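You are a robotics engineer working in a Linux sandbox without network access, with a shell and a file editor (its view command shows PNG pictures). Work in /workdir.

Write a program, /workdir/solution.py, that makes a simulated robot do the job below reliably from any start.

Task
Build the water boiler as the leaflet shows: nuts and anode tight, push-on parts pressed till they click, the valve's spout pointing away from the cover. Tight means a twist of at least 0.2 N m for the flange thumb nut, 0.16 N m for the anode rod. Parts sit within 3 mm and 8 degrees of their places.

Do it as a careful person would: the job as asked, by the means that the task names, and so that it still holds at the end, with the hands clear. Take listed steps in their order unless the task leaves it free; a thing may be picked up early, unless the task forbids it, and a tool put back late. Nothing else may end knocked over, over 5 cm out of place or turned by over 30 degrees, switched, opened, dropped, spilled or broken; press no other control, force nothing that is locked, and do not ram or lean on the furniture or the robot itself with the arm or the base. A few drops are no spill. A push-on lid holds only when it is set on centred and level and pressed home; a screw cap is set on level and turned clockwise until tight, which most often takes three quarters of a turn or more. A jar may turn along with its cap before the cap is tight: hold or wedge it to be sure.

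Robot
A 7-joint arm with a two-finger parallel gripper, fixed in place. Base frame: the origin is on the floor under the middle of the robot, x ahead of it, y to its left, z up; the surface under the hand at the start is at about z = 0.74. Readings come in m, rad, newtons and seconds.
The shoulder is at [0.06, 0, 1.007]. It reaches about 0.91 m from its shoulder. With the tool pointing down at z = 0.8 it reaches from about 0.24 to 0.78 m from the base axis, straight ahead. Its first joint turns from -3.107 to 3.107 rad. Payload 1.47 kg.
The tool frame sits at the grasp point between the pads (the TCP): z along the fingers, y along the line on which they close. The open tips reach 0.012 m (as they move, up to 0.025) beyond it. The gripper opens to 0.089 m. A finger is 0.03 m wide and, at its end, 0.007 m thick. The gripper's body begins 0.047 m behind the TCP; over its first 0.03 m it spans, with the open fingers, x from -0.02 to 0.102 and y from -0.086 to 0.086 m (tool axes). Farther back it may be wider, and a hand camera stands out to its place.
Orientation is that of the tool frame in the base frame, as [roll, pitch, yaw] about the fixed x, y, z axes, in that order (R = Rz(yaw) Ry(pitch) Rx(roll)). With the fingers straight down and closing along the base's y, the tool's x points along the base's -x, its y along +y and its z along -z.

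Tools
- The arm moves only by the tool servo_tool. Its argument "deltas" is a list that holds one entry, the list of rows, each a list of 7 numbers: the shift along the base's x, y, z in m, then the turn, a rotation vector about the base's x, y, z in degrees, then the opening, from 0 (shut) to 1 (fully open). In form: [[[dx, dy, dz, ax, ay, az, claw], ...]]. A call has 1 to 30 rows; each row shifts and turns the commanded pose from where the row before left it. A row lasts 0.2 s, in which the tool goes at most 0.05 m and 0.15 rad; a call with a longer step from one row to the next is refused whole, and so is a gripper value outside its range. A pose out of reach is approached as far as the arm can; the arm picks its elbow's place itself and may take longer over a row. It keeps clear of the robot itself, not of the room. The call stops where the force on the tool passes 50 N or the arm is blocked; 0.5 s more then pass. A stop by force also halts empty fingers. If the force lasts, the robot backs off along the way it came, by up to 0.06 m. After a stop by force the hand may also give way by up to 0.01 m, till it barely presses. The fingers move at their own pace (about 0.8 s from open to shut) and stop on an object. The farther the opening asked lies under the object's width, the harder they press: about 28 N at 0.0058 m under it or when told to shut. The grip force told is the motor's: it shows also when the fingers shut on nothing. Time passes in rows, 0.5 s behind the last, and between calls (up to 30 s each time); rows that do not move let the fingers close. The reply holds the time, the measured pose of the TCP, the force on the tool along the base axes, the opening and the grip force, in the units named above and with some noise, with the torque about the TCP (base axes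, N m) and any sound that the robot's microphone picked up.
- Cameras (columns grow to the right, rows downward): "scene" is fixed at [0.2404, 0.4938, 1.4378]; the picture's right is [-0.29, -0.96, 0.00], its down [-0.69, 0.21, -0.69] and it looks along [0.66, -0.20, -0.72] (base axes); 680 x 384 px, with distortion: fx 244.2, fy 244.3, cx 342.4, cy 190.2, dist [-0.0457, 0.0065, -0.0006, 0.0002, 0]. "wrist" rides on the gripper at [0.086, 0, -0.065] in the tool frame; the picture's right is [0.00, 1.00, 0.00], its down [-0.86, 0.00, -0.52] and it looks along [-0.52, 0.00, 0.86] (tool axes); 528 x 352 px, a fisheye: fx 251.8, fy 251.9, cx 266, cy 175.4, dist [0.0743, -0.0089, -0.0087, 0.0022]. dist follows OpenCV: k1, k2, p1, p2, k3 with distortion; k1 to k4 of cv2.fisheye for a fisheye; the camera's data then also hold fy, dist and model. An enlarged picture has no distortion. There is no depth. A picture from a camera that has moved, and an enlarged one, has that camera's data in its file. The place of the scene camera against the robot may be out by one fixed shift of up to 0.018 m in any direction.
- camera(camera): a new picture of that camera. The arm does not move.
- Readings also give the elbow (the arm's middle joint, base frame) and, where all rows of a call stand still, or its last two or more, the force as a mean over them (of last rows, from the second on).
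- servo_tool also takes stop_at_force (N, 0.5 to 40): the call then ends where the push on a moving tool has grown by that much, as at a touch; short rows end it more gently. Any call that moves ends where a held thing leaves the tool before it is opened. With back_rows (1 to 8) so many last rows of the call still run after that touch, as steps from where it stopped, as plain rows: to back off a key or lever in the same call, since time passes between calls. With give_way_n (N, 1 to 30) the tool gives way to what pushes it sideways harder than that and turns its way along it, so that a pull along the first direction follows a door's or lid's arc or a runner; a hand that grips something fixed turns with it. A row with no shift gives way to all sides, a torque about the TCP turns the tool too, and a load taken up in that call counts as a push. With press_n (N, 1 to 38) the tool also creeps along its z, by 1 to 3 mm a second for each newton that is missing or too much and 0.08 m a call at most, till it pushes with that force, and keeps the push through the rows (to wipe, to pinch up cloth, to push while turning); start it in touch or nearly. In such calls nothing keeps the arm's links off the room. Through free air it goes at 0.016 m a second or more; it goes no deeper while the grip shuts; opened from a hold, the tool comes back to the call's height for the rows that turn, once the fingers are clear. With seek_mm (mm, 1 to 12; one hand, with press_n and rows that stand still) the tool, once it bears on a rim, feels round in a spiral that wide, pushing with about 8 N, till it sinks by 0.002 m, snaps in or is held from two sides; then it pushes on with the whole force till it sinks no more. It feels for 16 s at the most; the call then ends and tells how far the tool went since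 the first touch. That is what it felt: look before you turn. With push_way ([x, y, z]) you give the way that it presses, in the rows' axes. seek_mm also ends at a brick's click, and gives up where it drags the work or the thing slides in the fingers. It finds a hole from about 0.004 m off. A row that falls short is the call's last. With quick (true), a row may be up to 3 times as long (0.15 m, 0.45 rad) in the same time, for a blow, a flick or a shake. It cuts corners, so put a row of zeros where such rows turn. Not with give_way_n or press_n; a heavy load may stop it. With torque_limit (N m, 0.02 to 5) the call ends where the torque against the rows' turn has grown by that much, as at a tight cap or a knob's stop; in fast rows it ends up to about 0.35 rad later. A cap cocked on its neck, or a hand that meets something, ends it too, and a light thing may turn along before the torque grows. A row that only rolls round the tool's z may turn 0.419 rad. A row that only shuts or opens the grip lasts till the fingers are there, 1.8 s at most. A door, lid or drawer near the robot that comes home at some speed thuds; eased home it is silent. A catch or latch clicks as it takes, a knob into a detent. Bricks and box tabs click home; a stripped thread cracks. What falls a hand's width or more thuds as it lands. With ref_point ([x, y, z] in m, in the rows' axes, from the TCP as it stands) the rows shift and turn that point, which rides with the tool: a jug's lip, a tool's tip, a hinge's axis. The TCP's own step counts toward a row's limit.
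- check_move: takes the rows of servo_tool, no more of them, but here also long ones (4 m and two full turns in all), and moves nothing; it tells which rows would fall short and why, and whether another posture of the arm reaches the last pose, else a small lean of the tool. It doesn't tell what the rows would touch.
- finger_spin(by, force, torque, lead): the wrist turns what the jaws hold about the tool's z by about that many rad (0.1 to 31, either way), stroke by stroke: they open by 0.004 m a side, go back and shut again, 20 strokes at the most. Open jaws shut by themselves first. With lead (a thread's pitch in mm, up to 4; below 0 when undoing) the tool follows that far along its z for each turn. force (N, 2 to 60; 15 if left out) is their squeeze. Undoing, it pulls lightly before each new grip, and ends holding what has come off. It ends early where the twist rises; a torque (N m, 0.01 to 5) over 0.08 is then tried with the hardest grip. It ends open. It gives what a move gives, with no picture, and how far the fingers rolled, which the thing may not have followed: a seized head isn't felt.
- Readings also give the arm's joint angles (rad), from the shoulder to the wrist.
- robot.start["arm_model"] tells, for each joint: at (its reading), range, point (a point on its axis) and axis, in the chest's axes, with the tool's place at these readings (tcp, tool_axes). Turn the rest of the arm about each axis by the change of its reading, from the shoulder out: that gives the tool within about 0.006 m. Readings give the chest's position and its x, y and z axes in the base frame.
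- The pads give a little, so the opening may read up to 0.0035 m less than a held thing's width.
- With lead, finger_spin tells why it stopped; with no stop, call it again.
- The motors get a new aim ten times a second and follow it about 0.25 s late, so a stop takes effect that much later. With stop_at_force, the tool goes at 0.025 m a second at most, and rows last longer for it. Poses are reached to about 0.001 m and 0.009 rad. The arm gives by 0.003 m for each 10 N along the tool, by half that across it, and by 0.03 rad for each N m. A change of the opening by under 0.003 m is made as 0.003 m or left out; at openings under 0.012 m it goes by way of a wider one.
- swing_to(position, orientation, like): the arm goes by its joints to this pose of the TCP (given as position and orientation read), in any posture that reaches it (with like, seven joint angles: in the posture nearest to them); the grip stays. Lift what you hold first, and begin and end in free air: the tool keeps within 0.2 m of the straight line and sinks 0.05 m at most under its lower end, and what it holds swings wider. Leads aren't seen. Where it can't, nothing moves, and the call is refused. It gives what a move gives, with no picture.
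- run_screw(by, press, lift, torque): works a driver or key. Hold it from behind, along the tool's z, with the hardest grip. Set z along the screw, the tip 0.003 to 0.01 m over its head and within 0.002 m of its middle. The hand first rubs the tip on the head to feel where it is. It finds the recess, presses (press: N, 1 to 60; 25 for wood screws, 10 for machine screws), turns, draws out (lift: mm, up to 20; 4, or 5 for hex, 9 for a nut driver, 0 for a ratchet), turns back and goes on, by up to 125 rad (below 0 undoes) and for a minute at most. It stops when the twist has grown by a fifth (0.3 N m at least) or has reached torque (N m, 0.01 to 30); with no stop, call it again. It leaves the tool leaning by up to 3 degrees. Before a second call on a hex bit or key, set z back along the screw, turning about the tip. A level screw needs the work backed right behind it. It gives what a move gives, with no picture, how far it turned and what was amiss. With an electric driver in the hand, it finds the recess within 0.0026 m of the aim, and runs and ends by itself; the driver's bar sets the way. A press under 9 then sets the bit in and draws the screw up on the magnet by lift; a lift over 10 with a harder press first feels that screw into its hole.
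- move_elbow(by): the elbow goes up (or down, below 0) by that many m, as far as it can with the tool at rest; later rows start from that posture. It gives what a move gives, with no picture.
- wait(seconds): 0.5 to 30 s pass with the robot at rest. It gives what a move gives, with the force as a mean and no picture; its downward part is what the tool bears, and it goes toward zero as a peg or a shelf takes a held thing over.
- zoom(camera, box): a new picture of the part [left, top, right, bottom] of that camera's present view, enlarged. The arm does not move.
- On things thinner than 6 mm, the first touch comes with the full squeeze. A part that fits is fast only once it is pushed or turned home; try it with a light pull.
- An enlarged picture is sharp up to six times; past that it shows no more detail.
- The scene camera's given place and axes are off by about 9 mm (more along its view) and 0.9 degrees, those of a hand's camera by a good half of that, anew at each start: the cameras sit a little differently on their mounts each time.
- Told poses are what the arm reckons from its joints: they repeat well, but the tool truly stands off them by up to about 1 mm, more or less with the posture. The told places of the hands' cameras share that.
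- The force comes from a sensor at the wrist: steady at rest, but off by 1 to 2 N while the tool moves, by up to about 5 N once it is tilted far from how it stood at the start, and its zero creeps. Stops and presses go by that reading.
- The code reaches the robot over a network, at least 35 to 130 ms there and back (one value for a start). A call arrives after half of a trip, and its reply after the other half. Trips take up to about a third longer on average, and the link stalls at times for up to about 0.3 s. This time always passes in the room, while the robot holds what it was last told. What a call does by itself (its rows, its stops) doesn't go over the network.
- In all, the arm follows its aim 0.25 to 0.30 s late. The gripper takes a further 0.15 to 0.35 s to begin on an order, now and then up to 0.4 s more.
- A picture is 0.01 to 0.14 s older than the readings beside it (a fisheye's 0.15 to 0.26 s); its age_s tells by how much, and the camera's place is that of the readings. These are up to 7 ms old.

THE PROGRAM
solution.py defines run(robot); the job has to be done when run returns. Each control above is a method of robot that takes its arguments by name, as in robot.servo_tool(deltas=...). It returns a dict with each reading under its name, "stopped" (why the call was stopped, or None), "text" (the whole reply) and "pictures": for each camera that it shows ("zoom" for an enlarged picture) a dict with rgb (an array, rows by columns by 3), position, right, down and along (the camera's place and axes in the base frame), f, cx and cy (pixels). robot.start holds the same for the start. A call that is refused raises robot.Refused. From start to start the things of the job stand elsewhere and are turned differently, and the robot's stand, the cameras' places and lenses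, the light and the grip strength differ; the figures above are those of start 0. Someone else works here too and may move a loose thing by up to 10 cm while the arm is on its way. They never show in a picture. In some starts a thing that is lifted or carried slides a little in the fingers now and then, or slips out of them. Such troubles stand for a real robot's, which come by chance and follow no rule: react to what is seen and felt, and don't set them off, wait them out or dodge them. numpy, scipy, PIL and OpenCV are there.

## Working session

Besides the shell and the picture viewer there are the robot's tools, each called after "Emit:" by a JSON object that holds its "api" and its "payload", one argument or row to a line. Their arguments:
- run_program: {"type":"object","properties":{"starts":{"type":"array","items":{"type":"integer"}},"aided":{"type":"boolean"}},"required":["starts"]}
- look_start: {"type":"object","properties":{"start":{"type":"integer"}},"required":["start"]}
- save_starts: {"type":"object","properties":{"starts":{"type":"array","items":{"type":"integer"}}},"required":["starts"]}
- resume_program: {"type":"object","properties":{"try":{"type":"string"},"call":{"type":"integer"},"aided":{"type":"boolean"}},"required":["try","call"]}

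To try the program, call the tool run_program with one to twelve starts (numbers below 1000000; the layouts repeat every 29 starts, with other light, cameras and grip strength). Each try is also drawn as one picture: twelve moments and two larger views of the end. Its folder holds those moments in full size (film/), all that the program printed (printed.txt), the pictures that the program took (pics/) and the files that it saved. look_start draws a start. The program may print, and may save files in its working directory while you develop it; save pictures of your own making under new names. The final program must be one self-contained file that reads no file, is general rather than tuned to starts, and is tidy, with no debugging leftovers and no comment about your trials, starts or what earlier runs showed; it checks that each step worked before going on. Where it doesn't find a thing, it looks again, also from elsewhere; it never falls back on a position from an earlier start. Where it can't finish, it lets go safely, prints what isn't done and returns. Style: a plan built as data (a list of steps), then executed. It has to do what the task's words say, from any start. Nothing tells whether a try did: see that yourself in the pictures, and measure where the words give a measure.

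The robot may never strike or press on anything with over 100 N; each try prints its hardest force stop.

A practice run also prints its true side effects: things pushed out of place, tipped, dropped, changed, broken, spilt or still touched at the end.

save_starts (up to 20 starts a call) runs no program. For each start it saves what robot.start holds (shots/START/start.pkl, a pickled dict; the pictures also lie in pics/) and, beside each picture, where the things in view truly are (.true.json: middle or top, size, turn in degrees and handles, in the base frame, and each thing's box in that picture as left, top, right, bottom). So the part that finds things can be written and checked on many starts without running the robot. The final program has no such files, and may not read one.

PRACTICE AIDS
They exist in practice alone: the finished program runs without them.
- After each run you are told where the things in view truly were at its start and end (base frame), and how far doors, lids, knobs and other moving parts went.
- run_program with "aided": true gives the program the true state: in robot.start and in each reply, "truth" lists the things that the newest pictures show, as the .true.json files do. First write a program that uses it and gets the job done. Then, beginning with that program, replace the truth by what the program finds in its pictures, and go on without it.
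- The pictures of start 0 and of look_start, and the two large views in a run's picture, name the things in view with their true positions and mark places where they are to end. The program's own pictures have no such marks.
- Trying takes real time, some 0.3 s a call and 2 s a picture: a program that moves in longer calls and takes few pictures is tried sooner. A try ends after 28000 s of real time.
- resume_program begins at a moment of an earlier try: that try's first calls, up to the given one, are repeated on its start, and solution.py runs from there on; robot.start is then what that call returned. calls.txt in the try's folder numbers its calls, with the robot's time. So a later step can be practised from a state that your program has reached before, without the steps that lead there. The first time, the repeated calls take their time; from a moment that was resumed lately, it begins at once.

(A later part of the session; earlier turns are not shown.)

View /workdir/v/a.png

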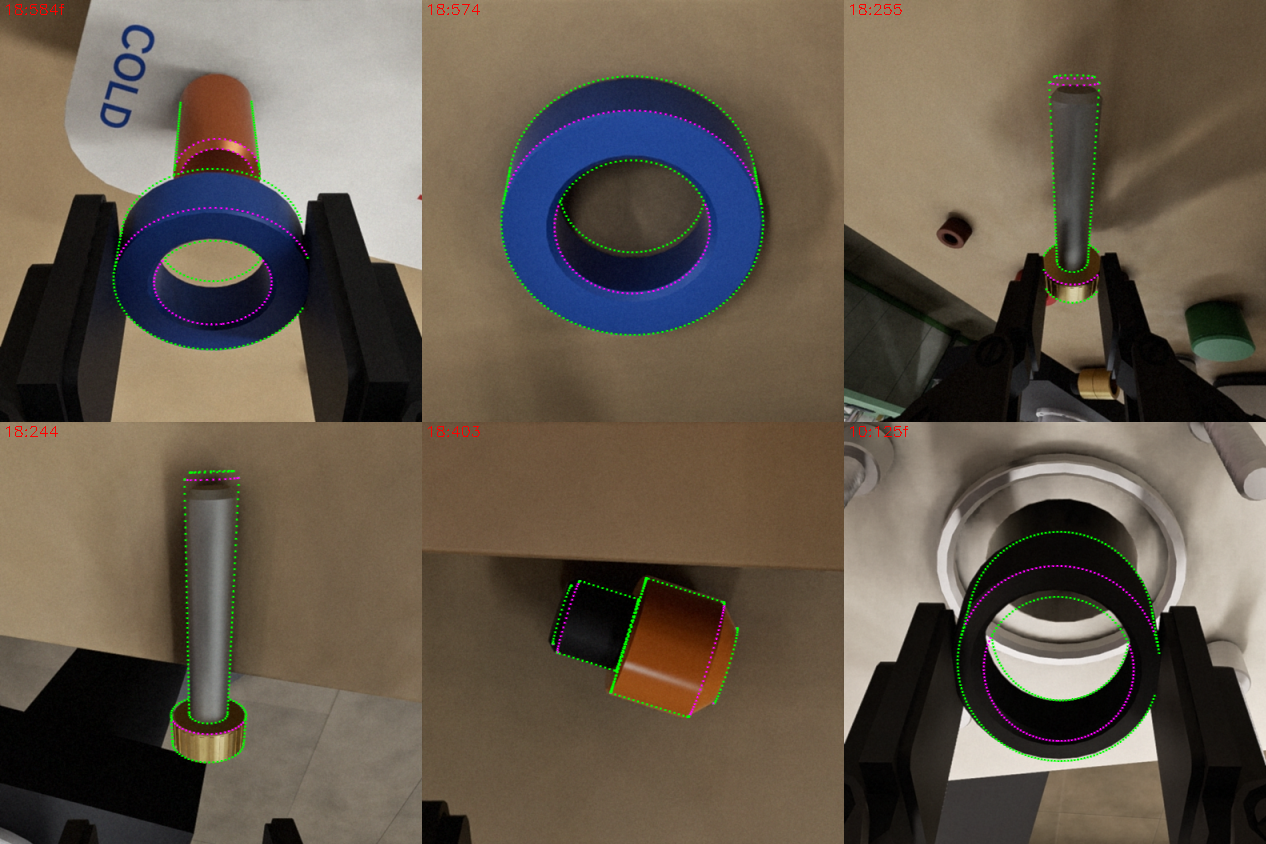

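```bash
cd /workdir && ls -la . src ex && wc -l src/*
```

```text
.:
total 300
drwxr-xr-x 11 agent agent   4096 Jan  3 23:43 .
drwxr-xr-x 22 root  root    4096 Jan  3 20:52 ..
drwxr-xr-x  2 agent agent   4096 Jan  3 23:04 __pycache__
-rw-r--r--  1 agent agent  97905 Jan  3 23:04 _all.py
drwxr-xr-x  2 agent agent   4096 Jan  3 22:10 data
-rw-r--r--  1 agent agent   6019 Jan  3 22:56 dev.py
-rw-r--r--  1 agent agent    292 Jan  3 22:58 ed.py
drwxr-xr-x  2 agent agent   4096 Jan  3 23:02 ex
-rwxr-xr-x  1 agent agent    420 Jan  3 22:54 lg.sh
-rwxr-xr-x  1 agent agent    212 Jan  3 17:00 m.sh
-rwxr-xr-x  1 agent agent    107 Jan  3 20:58 mk.sh
-rw-r--r--  1 agent agent    971 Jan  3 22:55 mont.py
-rw-r--r--  1 agent agent    278 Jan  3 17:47 mount0.pkl
-rw-r--r--  1 agent agent   1061 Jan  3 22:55 ov.py
drwxr-xr-x  2 agent agent   4096 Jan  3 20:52 pics
drwxr-xr-x 38 agent agent   4096 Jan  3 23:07 runs
drwxr-xr-x 31 agent agent   4096 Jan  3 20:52 shots
-rw-r--r--  1 agent agent 103787 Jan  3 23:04 solution.py
drwxr-xr-x  2 agent agent   4096 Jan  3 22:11 src
-rw-r--r--  1 agent agent    687 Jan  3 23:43 st.py
drwxr-xr-x  3 agent agent   4096 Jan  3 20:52 start0
-rw-r--r--  1 agent agent    813 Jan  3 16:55 stats.py
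-rwxr-xr-x  1 agent agent    599 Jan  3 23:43 tr.sh
drwxr-xr-x  2 agent agent   4096 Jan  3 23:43 v

ex:
total 140
drwxr-xr-x  2 agent agent 4096 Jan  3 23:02 .
drwxr-xr-x 11 agent agent 4096 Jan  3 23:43 ..
-rw-r--r--  1 agent agent 4322 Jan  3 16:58 base.py
-rw-r--r--  1 agent agent  994 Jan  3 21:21 cal.py
-rw-r--r--  1 agent agent 1235 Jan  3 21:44 col.py
-rw-r--r--  1 agent agent  594 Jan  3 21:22 colplot.py
-rw-r--r--  1 agent agent  824 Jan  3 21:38 crops.py
-rw-r--r--  1 agent agent 1676 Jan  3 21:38 det.py
-rw-r--r--  1 agent agent 1413 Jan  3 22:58 devrun.py
-rw-r--r--  1 agent agent 1368 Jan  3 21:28 dims3.py
-rw-r--r--  1 agent agent  977 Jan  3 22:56 dims4.py
-rw-r--r--  1 agent agent  699 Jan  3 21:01 dims_el.py
-rw-r--r--  1 agent agent 3403 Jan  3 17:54 dims_parts.py
-rw-r--r--  1 agent agent 2007 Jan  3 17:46 dims_tank.py
-rw-r--r--  1 agent agent 1017 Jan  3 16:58 e1.py
-rw-r--r--  1 agent agent 1451 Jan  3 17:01 e2.py
-rw-r--r--  1 agent agent  798 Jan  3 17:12 e3.py
-rw-r--r--  1 agent agent 1078 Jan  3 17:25 hand.py
-rw-r--r--  1 agent agent 4391 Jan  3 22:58 hook.py
-rw-r--r--  1 agent agent 1733 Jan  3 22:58 plan.py
-rw-r--r--  1 agent agent   78 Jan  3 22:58 r1.py
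-rw-r--r--  1 agent agent 1401 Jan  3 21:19 s1.py
-rw-r--r--  1 agent agent  791 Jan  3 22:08 scn.py
-rw-r--r--  1 agent agent  691 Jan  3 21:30 show.py
-rw-r--r--  1 agent agent  839 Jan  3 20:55 tables.py
-rw-r--r--  1 agent agent 1724 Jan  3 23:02 why.py
-rw-r--r--  1 agent agent 4833 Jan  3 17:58 x1.py
-rw-r--r--  1 agent agent  467 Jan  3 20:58 x2.py
-rw-r--r--  1 agent agent 1586 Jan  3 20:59 x3.py
-rw-r--r--  1 agent agent  775 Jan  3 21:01 x4.py
-rw-r--r--  1 agent agent 1209 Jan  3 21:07 x5.py
-rw-r--r--  1 agent agent 3300 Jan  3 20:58 xlib.py

src:
total 128
drwxr-xr-x  2 agent agent  4096 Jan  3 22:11 .
drwxr-xr-x 11 agent agent  4096 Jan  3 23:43 ..
-rw-r--r--  1 agent agent  2486 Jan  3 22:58 00_head.py
-rw-r--r--  1 agent agent  9767 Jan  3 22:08 10_solids.py
-rw-r--r--  1 agent agent  5801 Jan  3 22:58 20_parts.py
-rw-r--r--  1 agent agent  1336 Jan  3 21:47 25_colours.py
-rw-r--r--  1 agent agent 11736 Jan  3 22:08 30_fit.py
-rw-r--r--  1 agent agent  8701 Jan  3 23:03 40_arm.py
-rw-r--r--  1 agent agent  8969 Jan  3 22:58 60_find.py
-rw-r--r--  1 agent agent  8811 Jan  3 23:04 65_scene.py
-rw-r--r--  1 agent agent 10133 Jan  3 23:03 70_plan.py
-rw-r--r--  1 agent agent  9705 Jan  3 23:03 75_pilot.py
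-rw-r--r--  1 agent agent 20460 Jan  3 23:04 80_build.py
  102 src/00_head.py
  195 src/10_solids.py
   98 src/20_parts.py
   23 src/25_colours.py
  226 src/30_fit.py
  181 src/40_arm.py
  175 src/60_find.py
  172 src/65_scene.py
  176 src/70_plan.py
  167 src/75_pilot.py
  384 src/80_build.py
 1899 total
```

```bash
cd /workdir && cat src/00_head.py src/10_solids.py src/20_parts.py src/25_colours.py
```

```text
"""Builds the water boiler of the leaflet with a 7-joint arm, a gripper and its wrist camera.

Things are found by their colours, measured by fitting their shapes to the edges in the
pictures, and measured again in the fingers before they are put in their places.
Poses are 4 x 4 matrices in metres; the sizes of shapes are written in millimetres.
"""
import copy
import functools
import itertools
from dataclasses import dataclass, field

import cv2
import numpy as np
from scipy import ndimage
from scipy.optimize import least_squares
from scipy.spatial.transform import Rotation

MM = 0.001
DEG = np.pi / 180
UP = np.array([0.0, 0.0, 1.0])
TABLE_Z = 0.74


class Trouble(Exception):
    """A step did not go as planned."""


# ---------------------------------------------------------------- poses

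def unit(v):
    v = np.asarray(v, float)
    return v / (np.linalg.norm(v, axis=-1, keepdims=True) + 1e-12)


def norm(v):
    return np.linalg.norm(v, axis=-1)


def wrap(angle):
    return (angle + np.pi) % (2 * np.pi) - np.pi


def heading(v):
    return np.arctan2(v[1], v[0])


def level(angle):
    """The level unit vector with this heading."""
    return np.array([np.cos(angle), np.sin(angle), 0.0])


def pose_of(position=(0, 0, 0), rotation=None):
    pose = np.eye(4)
    pose[:3, 3] = position
    if rotation is not None:
        pose[:3, :3] = rotation
    return pose


def shift(x=0.0, y=0.0, z=0.0):
    return pose_of((x, y, z))


def turn(x=0.0, y=0.0, z=0.0):
    return pose_of(rotation=cv2.Rodrigues(np.array([x, y, z], float))[0])


def turn_about(point, rotation_vector):
    return shift(*point) @ turn(*rotation_vector) @ shift(*-np.asarray(point))


def inverse(pose):
    return pose_of(-pose[:3, :3].T @ pose[:3, 3], pose[:3, :3].T)


def apply(pose, points):
    return np.asarray(points) @ pose[:3, :3].T + pose[:3, 3]


def turn_between(start, end):
    """The rotation vector, in the base frame, that turns one pose into the other."""
    return Rotation.from_matrix(end[:3, :3] @ start[:3, :3].T).as_rotvec()


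def angle_between(a, b):
    return np.arccos(np.clip(unit(a) @ unit(b), -1, 1))


def swing_onto(a, b):
    """The smallest rotation vector that takes direction a to direction b."""
    return unit(np.cross(a, b)) * angle_between(a, b)


def tilt(pose):
    """The angle of the pose's axis from upright."""
    return angle_between(pose[:3, 2], UP)


def standing_at(x, y, z=TABLE_Z, yaw=0.0):
    return shift(x, y, z) @ turn(z=yaw)


# ---------------------------------------------------------------- solids

class Lathe:
    """A turned solid: an outline of (radius, height) corners, anticlockwise, swept round z."""

    def __init__(self, colour, outline, place=None):
        self.colour = colour
        self.place = np.eye(4) if place is None else place
        self.back = np.linalg.inv(self.place)
        self.corners = np.array(outline, float) * MM
        self.steps = np.roll(self.corners, -1, axis=0) - self.corners
        self.normals = unit(self.steps[:, ::-1] * [1, -1])
        self.radius = self.corners[:, 0].max()
        self.low, self.high = self.corners[:, 1].min(), self.corners[:, 1].max()

    def hit(self, eye, rays):
        """How far along each ray the solid is first met; inf where it is missed."""
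        o, d = apply(self.back, eye), rays @ self.back[:3, :3].T
        first = np.full(len(d), np.inf)
        flat_dd, flat_od, flat_oo = d[:, 0] ** 2 + d[:, 1] ** 2, d[:, :2] @ o[:2], o[:2] @ o[:2]
        near = flat_od ** 2 >= flat_dd * (flat_oo - self.radius ** 2)
        flat_dd, flat_od, rise = flat_dd[near], flat_od[near], d[near, 2]
        best = first[near]
        with np.errstate(all="ignore"):
            for (r, z), (dr, dz) in zip(self.corners, self.steps):
                if abs(dz) < 1e-9:
                    t = (z - o[2]) / rise
                    along = (np.sqrt(flat_oo + 2 * t * flat_od + t * t * flat_dd) - r) / dr
                elif r > 0 or r + dr > 0:
                    r0, r1 = r + dr / dz * (o[2] - z), dr / dz * rise
                    a, b = flat_dd - r1 * r1, flat_od - r0 * r1
                    root = np.sqrt(b * b - a * (flat_oo - r0 * r0))
                    t = (-b - np.sign(dz) * root) / a
                    along = (o[2] + t * rise - z) / dz
                else:
                    continue
                best = np.where((t > 0) & (along >= 0) & (along <= 1) & (t < best), t, best)
        first[near] = best
        return first

    def edges(self, eye, gap):
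        """Points on the rims and outlines seen from eye, with their tangents and outward normals."""
        o = apply(self.back, eye)
        found = []
        outward = unit(self.normals + np.roll(self.normals, 1, axis=0))
        for (r, z), (dr, dz), (nr, nz), (out_r, out_z) in zip(self.corners, self.steps, self.normals, outward):
            if r > 0:
                a = np.linspace(0, 2 * np.pi, max(10, int(2 * np.pi * r / gap)), endpoint=False)
                c, s, one = np.cos(a), np.sin(a), np.ones_like(a)
                found.append(np.c_[r * c, r * s, z * one, -s, c, 0 * one, out_r * c, out_r * s, out_z * one])
            if nr > 0.9 and abs(dz) > 2 * gap:
                cosine = (nr * r + nz * (z - o[2])) / (nr * np.hypot(o[0], o[1]) + 1e-12)
                if abs(cosine) < 0.95:
                    t = np.linspace(0, 1, int(abs(dz) / gap) + 2)[1:-1, None]
                    for side in (-1, 1):
                        out = level(heading(o) + side * np.arccos(cosine))
                        rest = np.r_[unit(dr * out + dz * UP), nr * out + nz * UP]
                        found.append(np.c_[(r + t * dr) * out + (z + t * dz) * UP, np.tile(rest, (len(t), 1))])
        return placed_edges(self.place, np.vstack(found))

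    def distance(self, points):
        """Distance of points from the solid's enclosing cylinder, below zero inside."""
        p = apply(self.back, points)
        return outside(np.hypot(p[..., 0], p[..., 1]) - self.radius, np.maximum(self.low - p[..., 2], p[..., 2] - self.high))

    def skin(self, gap):
        rings = []
        for (r, z), (dr, dz) in zip(self.corners, self.steps):
            for t in np.arange(0, 1, gap / np.hypot(dr, dz)):
                a = np.linspace(0, 2 * np.pi, 4 * (int(np.pi * (r + t * dr) / 2 / gap) + 1), endpoint=False)
                rings.append(np.c_[(r + t * dr) * np.cos(a), (r + t * dr) * np.sin(a), np.full(len(a), z + t * dz)])
        return apply(self.place, np.vstack(rings))


class Block:
    """A box between two corners whose upright edges may be rounded."""

    def __init__(self, colour, low, high, rounding=0.0, place=None):
        self.colour = colour
        low, high = np.array(low, float) * MM, np.array(high, float) * MM
        self.place = (np.eye(4) if place is None else place) @ shift(*(low + high) / 2)
        self.back = inverse(self.place)
        self.half, self.rounding = np.abs(high - low) / 2, rounding * MM
        arc = np.linspace(0, np.pi / 2, 5) if rounding else [0.0]
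        self.corners = np.array([np.sign(level((k + 0.5) * np.pi / 2))[:2] * (self.half[:2] - self.rounding)
                                 + self.rounding * level(a + k * np.pi / 2)[:2] for k in range(4) for a in arc])
        self.steps = np.roll(self.corners, -1, axis=0) - self.corners
        self.normals = np.c_[unit(self.steps[:, ::-1] * [1, -1]), np.zeros(len(self.steps))]
        self.faces = np.vstack([self.normals, UP, -UP])
        self.offsets = np.r_[(self.normals[:, :2] * self.corners).sum(1), self.half[2], self.half[2]]

    def hit(self, eye, rays):
        o, d = apply(self.back, eye), rays @ self.back[:3, :3].T
        rate = d @ self.faces.T + 1e-15
        t = (self.offsets - self.faces @ o) / rate
        enter, leave = np.where(rate < 0, t, -np.inf).max(1), np.where(rate > 0, t, np.inf).min(1)
        return np.where((enter < leave) & (enter > 0), enter, np.inf)

    def edges(self, eye, gap):
        found = []

        def line(start, step, out):
            t = np.linspace(0, 1, max(1, int(norm(step) / gap)) + 2)[1:-1, None]
            found.append(np.c_[start + t * step, np.tile(np.r_[unit(step), unit(out)], (len(t), 1))])

        for k, (corner, step) in enumerate(zip(self.corners, self.steps)):
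            for side in (-1, 1):
                line(np.r_[corner, side * self.half[2]], np.r_[step, 0], self.normals[k] + side * UP)
            if not self.rounding:
                line(np.r_[corner, -self.half[2]], 2 * self.half[2] * UP, self.normals[k] + self.normals[k - 1])
        return placed_edges(self.place, np.vstack(found))

    def distance(self, points):
        p = np.abs(apply(self.back, points)) - self.half
        return outside(outside(p[..., 0] + self.rounding, p[..., 1] + self.rounding) - self.rounding, p[..., 2])

    def skin(self, gap):
        axes = [np.linspace(-h, h, int(np.ceil(2 * h / gap)) + 1) for h in self.half]
        grid = np.stack(np.meshgrid(*axes), -1).reshape(-1, 3)
        return apply(self.place, grid[(np.abs(grid) > self.half - 1e-9).any(1)])


def outside(a, b):
    """Signed distance from the corner region where both a and b are below zero."""
    return np.hypot(np.maximum(a, 0), np.maximum(b, 0)) + np.minimum(np.maximum(a, b), 0)


def placed_edges(pose, edges):
    return np.c_[apply(pose, edges[:, :3]), edges[:, 3:6] @ pose[:3, :3].T, edges[:, 6:] @ pose[:3, :3].T]


def rod(colour, radius, low, high, place=None, bevel=(0, 0)):
    """A cylinder, bevelled at its foot and top by the two sizes of bevel."""
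    foot = [(radius - bevel[0], low), (radius, low + bevel[0])] if bevel[0] else [(radius, low)]
    top = [(radius, high - bevel[1]), (radius - bevel[1], high)] if bevel[1] else [(radius, high)]
    return Lathe(colour, [(0, low), *foot, *top, (0, high)], place)


def tube(colour, bore, radius, low, high, place=None):
    return Lathe(colour, [(bore, low), (radius, low), (radius, high), (bore, high)], place)


def hole(radius, height, place=None, colour="hole"):
    """The mouth of a hole in a top face."""
    return Lathe(colour, [(0, height - 0.1), (radius, height + 0.05), (0, height + 0.05)], place)


def at(x, y, z=0.0):
    return shift(x * MM, y * MM, z * MM)


class Shape:
    """Solids that make up one rigid thing."""

    def __init__(self, *solids):
        self.solids = solids
        self.skins = [s.skin(max(3 * MM, 0.1 * np.ptp(s.skin(0.05), axis=0).max())) for s in solids]
        self.skin = np.vstack(self.skins)
        self.middle = (self.skin.min(0) + self.skin.max(0)) / 2
        self.reach = norm(self.skin - self.middle).max()

    def cast(self, pose, eye, rays):
        """For rays from eye: how far the first solid is, and its index (-1 where none is met)."""
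        eye, rays = apply(inverse(pose), eye), rays @ pose[:3, :3]
        far, which = np.full(len(rays), np.inf), np.full(len(rays), -1)
        near = norm(np.cross(rays, self.middle - eye)) < self.reach * 1.02
        if near.any():
            hits = np.array([s.hit(eye, rays[near]) for s in self.solids])
            far[near] = hits.min(0)
            which[near] = np.where(np.isfinite(hits.min(0)), hits.argmin(0), -1)
        return far, which

    def from_above(self, pose, places):
        """The height of the top over each (x, y), and the index of the solid there; 0 and -1 beside the shape."""
        eye = apply(pose, self.middle) + 30 * UP
        rays = unit(np.c_[places, np.full(len(places), pose[2, 3])] - eye)
        far, which = self.cast(pose, eye, rays)
        return np.where(which < 0, 0, eye[2] + np.minimum(far, 99) * rays[:, 2]), which

    def joined(self, other, pose):
        """This shape with another one fixed to it."""
        added = [copy.copy(solid) for solid in other.solids]
        for solid in added:
            solid.place, solid.back = pose @ solid.place, solid.back @ inverse(pose)
        return Shape(*self.solids, *added)

    def edges(self, pose, eye, gap):
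        eye = apply(inverse(pose), eye)
        return placed_edges(pose, np.vstack([s.edges(eye, gap) for s in self.solids]))

    def distance(self, pose, points):
        points = apply(inverse(pose), points)
        return np.min([s.distance(points) for s in self.solids], axis=0)


# ---------------------------------------------------------------- the hand

def tip_depth(width):
    """How far the finger tips reach beyond the TCP; they swing on an arc as they close."""
    return np.sqrt(0.055 ** 2 - (width / 2 - 0.009) ** 2) - 0.0299


def hand_solids(width):
    """The fingers, knuckles, body, camera and wrist in the tool frame, at an opening."""
    half, tip = width / MM / 2, tip_depth(width) / MM
    solids = []
    for s in (-1, 1):
        solids += [Block("finger", (-16.2, s * (half - 0.2), tip - 43), (16.2, s * (half + 7.2), tip + 0.2)),
                   Block("finger", (-10, s * half, tip - 43), (10, s * (half + 14), tip - 9)),
                   Block("link", (-15, s * (half + 1), tip - 75), (15, s * (half + 21), tip - 39)),
                   Block("link", (-10, s * (half + 10), -85), (10, s * (half + 35), tip - 50)),
                   Block("link", (-9, s * 50, -90), (9, s * (half * 0.65 + 58), tip - 62))]
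    return solids + [Block("body", (-20, -52, -100), (32, 52, -47)), Block("body", (-38, -52, -190), (38, 52, -100)),
                     Block("body", (-58, -19, -122), (-30, 19, -82)), Block("unseen", (38, -8, -130), (80, 8, -90)),
                     Block("unseen", (72, -17, -102), (112, 17, -62)), rod("unseen", 43, -300, -190)]


class Hand:
    """The hand at an opening: what its camera sees of it, and points on its tips, fingers and the rest."""

    def __init__(self, width):
        solids = hand_solids(width)
        self.shape = Shape(*[s for s in solids if s.colour != "unseen"])
        self.fingers = np.vstack([s.skin(4 * MM) for s in solids if s.colour == "finger"])
        self.rest = np.vstack([s.skin(11 * MM) for s in solids if s.colour != "finger"])
        self.tips = np.array([(x, side * (width / 2 + y), tip_depth(width))
                              for x in np.linspace(-16, 16, 9) * MM for y in (0, 7 * MM) for side in (-1, 1)])


def hand_at(width, known=functools.lru_cache(maxsize=200)(Hand)):
    return known(round(2 * width / MM) * MM / 2)


# ---------------------------------------------------------------- the things on the table

FLANGE, ANODE_BOSS, LAMP_HOLDER, HOT_PIPE, COLD_PIPE = (-70, 0), (52, 20), (52, -60), (122, 50), (122, -50)
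BOLT_SQUARE = [(-42, -42), (42, 42), (-42, 42), (42, -42)]
STUDS = [(FLANGE[0] + x, FLANGE[1] + y) for x, y in BOLT_SQUARE]

SHAPES = {
    "tank": Shape(
        Block("white", (-160, -90, 0), (160, 90, 100), 24.7), hole(20.7, 100, at(*FLANGE)),
        tube("steel", 30.9, 33.8, 100.15, 105, at(*FLANGE)),
        tube("steel", 8.4, 13.9, 100.15, 107, at(*ANODE_BOSS)), hole(8.3, 106.8, at(*ANODE_BOSS)),
        tube("black", 7, 9.9, 100.15, 110, at(*LAMP_HOLDER)), hole(6.9, 109.8, at(*LAMP_HOLDER), "black"),
        *[rod("copper", 9.9, 100.15, 134, at(*pipe), (0, 1.6)) for pipe in (HOT_PIPE, COLD_PIPE)],
        *[rod("steel", 6.8, 100.15, 112.3, at(*stud)) for stud in STUDS],
        *[rod("steel", 3.95, 112.45, 144, at(*stud), (0, 1)) for stud in STUDS]),
    "gasket": Shape(tube("black", 21.5, 28.9, 0, 12)),
    "element": Shape(
        Block("steel", (-56, -56, 69.3), (56, 56, 72.3)), rod("copper", 17, 0, 69.1), rod("brass", 16.9, 72.45, 94.3),
        hole(3.7, 94.3), *[hole(4.8, 72.3, at(*bolt)) for bolt in BOLT_SQUARE]),
    "bush": Shape(tube("brown", 4.9, 8.85, 0.3, 12)),
    "nut": Shape(tube("brass", 4.4, 13.3, 4.4, 14), tube("brass", 4.4, 8, 0, 4.25), hole(4.3, 13.8)),
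    "anode": Shape(rod("zinc", 7.5, 0, 76, None, (1.5, 0)), rod("brass", 14.6, 76.15, 89)),
    "thermostat": Shape(rod("copper", 3, 0, 85, None, (1, 0)), rod("grey", 18.5, 85.15, 105, None, (0, 1)),
                        rod("steel", 3.7, 105.15, 137, None, (0, 0.8))),
    "anode cap": Shape(rod("green", 19, 0, 26, None, (0, 1.8))),
    "cover": Shape(Block("grey", (-62.8, -62.8, 0), (62.8, 62.8, 64.5)), rod("grey", 24, 64.65, 78), hole(5.6, 78)),
    "lamp": Shape(rod("black", 5.5, 0, 10, None, (1, 0)), rod("orange", 8.8, 10.15, 25, None, (0, 3))),
    "knob": Shape(rod("black", 17, 0, 18, None, (0, 2))),
    "blue collar": Shape(tube("blue", 10.7, 18, 0, 11)),
    "red collar": Shape(tube("red", 10.7, 18, 0, 11)),
    "pipe cap": Shape(rod("white", 15.1, 0, 26, None, (0, 3))),
    "valve": Shape(rod("brass", 15, 0, 42, None, (0, 1.5)), rod("black", 10.9, 42.15, 56, None, (0, 2)),
                   rod("brass", 4.4, 14, 30, at(0, 0, 31.5) @ turn(y=90 * DEG))),
    "rack": Shape(Block("wood", (-89, -27.5, 0), (89, 27.5, 90)),
                  hole(3.5, 90, at(-59.4, 0)), hole(8, 90, at(5.4, 0)), hole(6, 90, at(62.4, 0))),
    "stand": Shape(Block("wood", (-50, -50, 0), (50, 50, 75)), hole(20, 75)),
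    "leaflet": Shape(Block("white", (0, -211, 0), (1.5, 211, 300), place=turn(y=25 * DEG)),
                     Block("table", (-14, -211, 0), (-0.5, 211, 0.1))),
}

# How a thing can lie: the angle of its axis from upright and its roll about that axis, in degrees.
UPRIGHT, UPSIDE_DOWN, ON_SIDE = (0, 0), (180, 0), (90, 0)
RESTS = {
    "element": [UPRIGHT, (60.5, 0), (150.6, 0), UPSIDE_DOWN],
    "anode": [(84.6, 0), UPSIDE_DOWN],
    "thermostat": [ON_SIDE, (79.7, 0)],
    "valve": [(90, 70), (90, -70), UPRIGHT, UPSIDE_DOWN],
    **dict.fromkeys(["nut", "anode cap", "cover", "lamp", "knob", "pipe cap"], [UPRIGHT, ON_SIDE, UPSIDE_DOWN]),
    **dict.fromkeys(["gasket", "bush", "blue collar", "red collar"], [UPRIGHT, ON_SIDE]),
    **dict.fromkeys(["tank", "rack", "stand", "leaflet"], [UPRIGHT]),
}


def resting(shape, rest):
    """The pose of a thing that lies in this way on the plane z = 0, with its middle over the origin."""
    pose = turn(y=rest[0] * DEG) @ turn(z=rest[1] * DEG)
    middle = apply(pose, shape.middle * UP)
    return shift(-middle[0], -middle[1], -apply(pose, shape.skin)[:, 2].min()) @ pose


# ---------------------------------------------------------------- colours

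# Mean brightness, yellowness and redness (see Picture.tones), then the lower triangle of their spread.
COLOURS = {
    "black": (3.67, -0.24, -0.11, 0.34, -0.02, 0.06, -0.02, 0.03, 0.03),
    "blue": (4.27, -0.86, -0.56, 0.29, 0.01, 0.07, -0.02, 0.09, 0.04),
    "brass": (4.82, 0.23, 0.05, 0.34, -0.1, 0.07, -0.07, 0.03, 0.03),
    "brown": (3.75, 0.02, 0.34, 0.41, 0.0, 0.07, -0.04, 0.03, 0.06),
    "copper": (4.35, 0.21, 0.41, 0.26, -0.06, 0.09, -0.07, 0.07, 0.04),
    "floor": (4.82, -0.15, -0.08, 0.21, -0.01, 0.02, -0.01, 0.0, 0.02),
    "green": (4.61, 0.15, -0.65, 0.33, -0.04, 0.04, -0.04, -0.02, 0.09),
    "grey": (4.77, -0.29, -0.16, 0.28, -0.02, 0.03, -0.02, 0.02, 0.02),
    "hole": (3.13, -0.07, 0.06, 0.51, 0.1, 0.17, 0.03, 0.13, 0.07),
    "orange": (4.71, 0.55, 0.38, 0.27, -0.08, 0.15, -0.08, 0.05, 0.04),
    "red": (3.93, -0.16, 0.93, 0.31, -0.03, 0.05, -0.09, -0.03, 0.11),
    "steel": (5.22, -0.27, -0.15, 0.24, -0.01, 0.03, -0.01, 0.01, 0.02),
    "table": (4.82, -0.01, 0.0, 0.26, -0.02, 0.03, -0.02, 0.01, 0.02),
    "white": (5.23, -0.23, -0.13, 0.23, -0.02, 0.03, -0.02, 0.02, 0.02),
    "wood": (4.8, 0.07, 0.07, 0.3, -0.04, 0.04, -0.04, 0.02, 0.02),
    "zinc": (4.69, -0.16, -0.11, 0.32, -0.04, 0.04, -0.03, 0.02, 0.02),
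}
```

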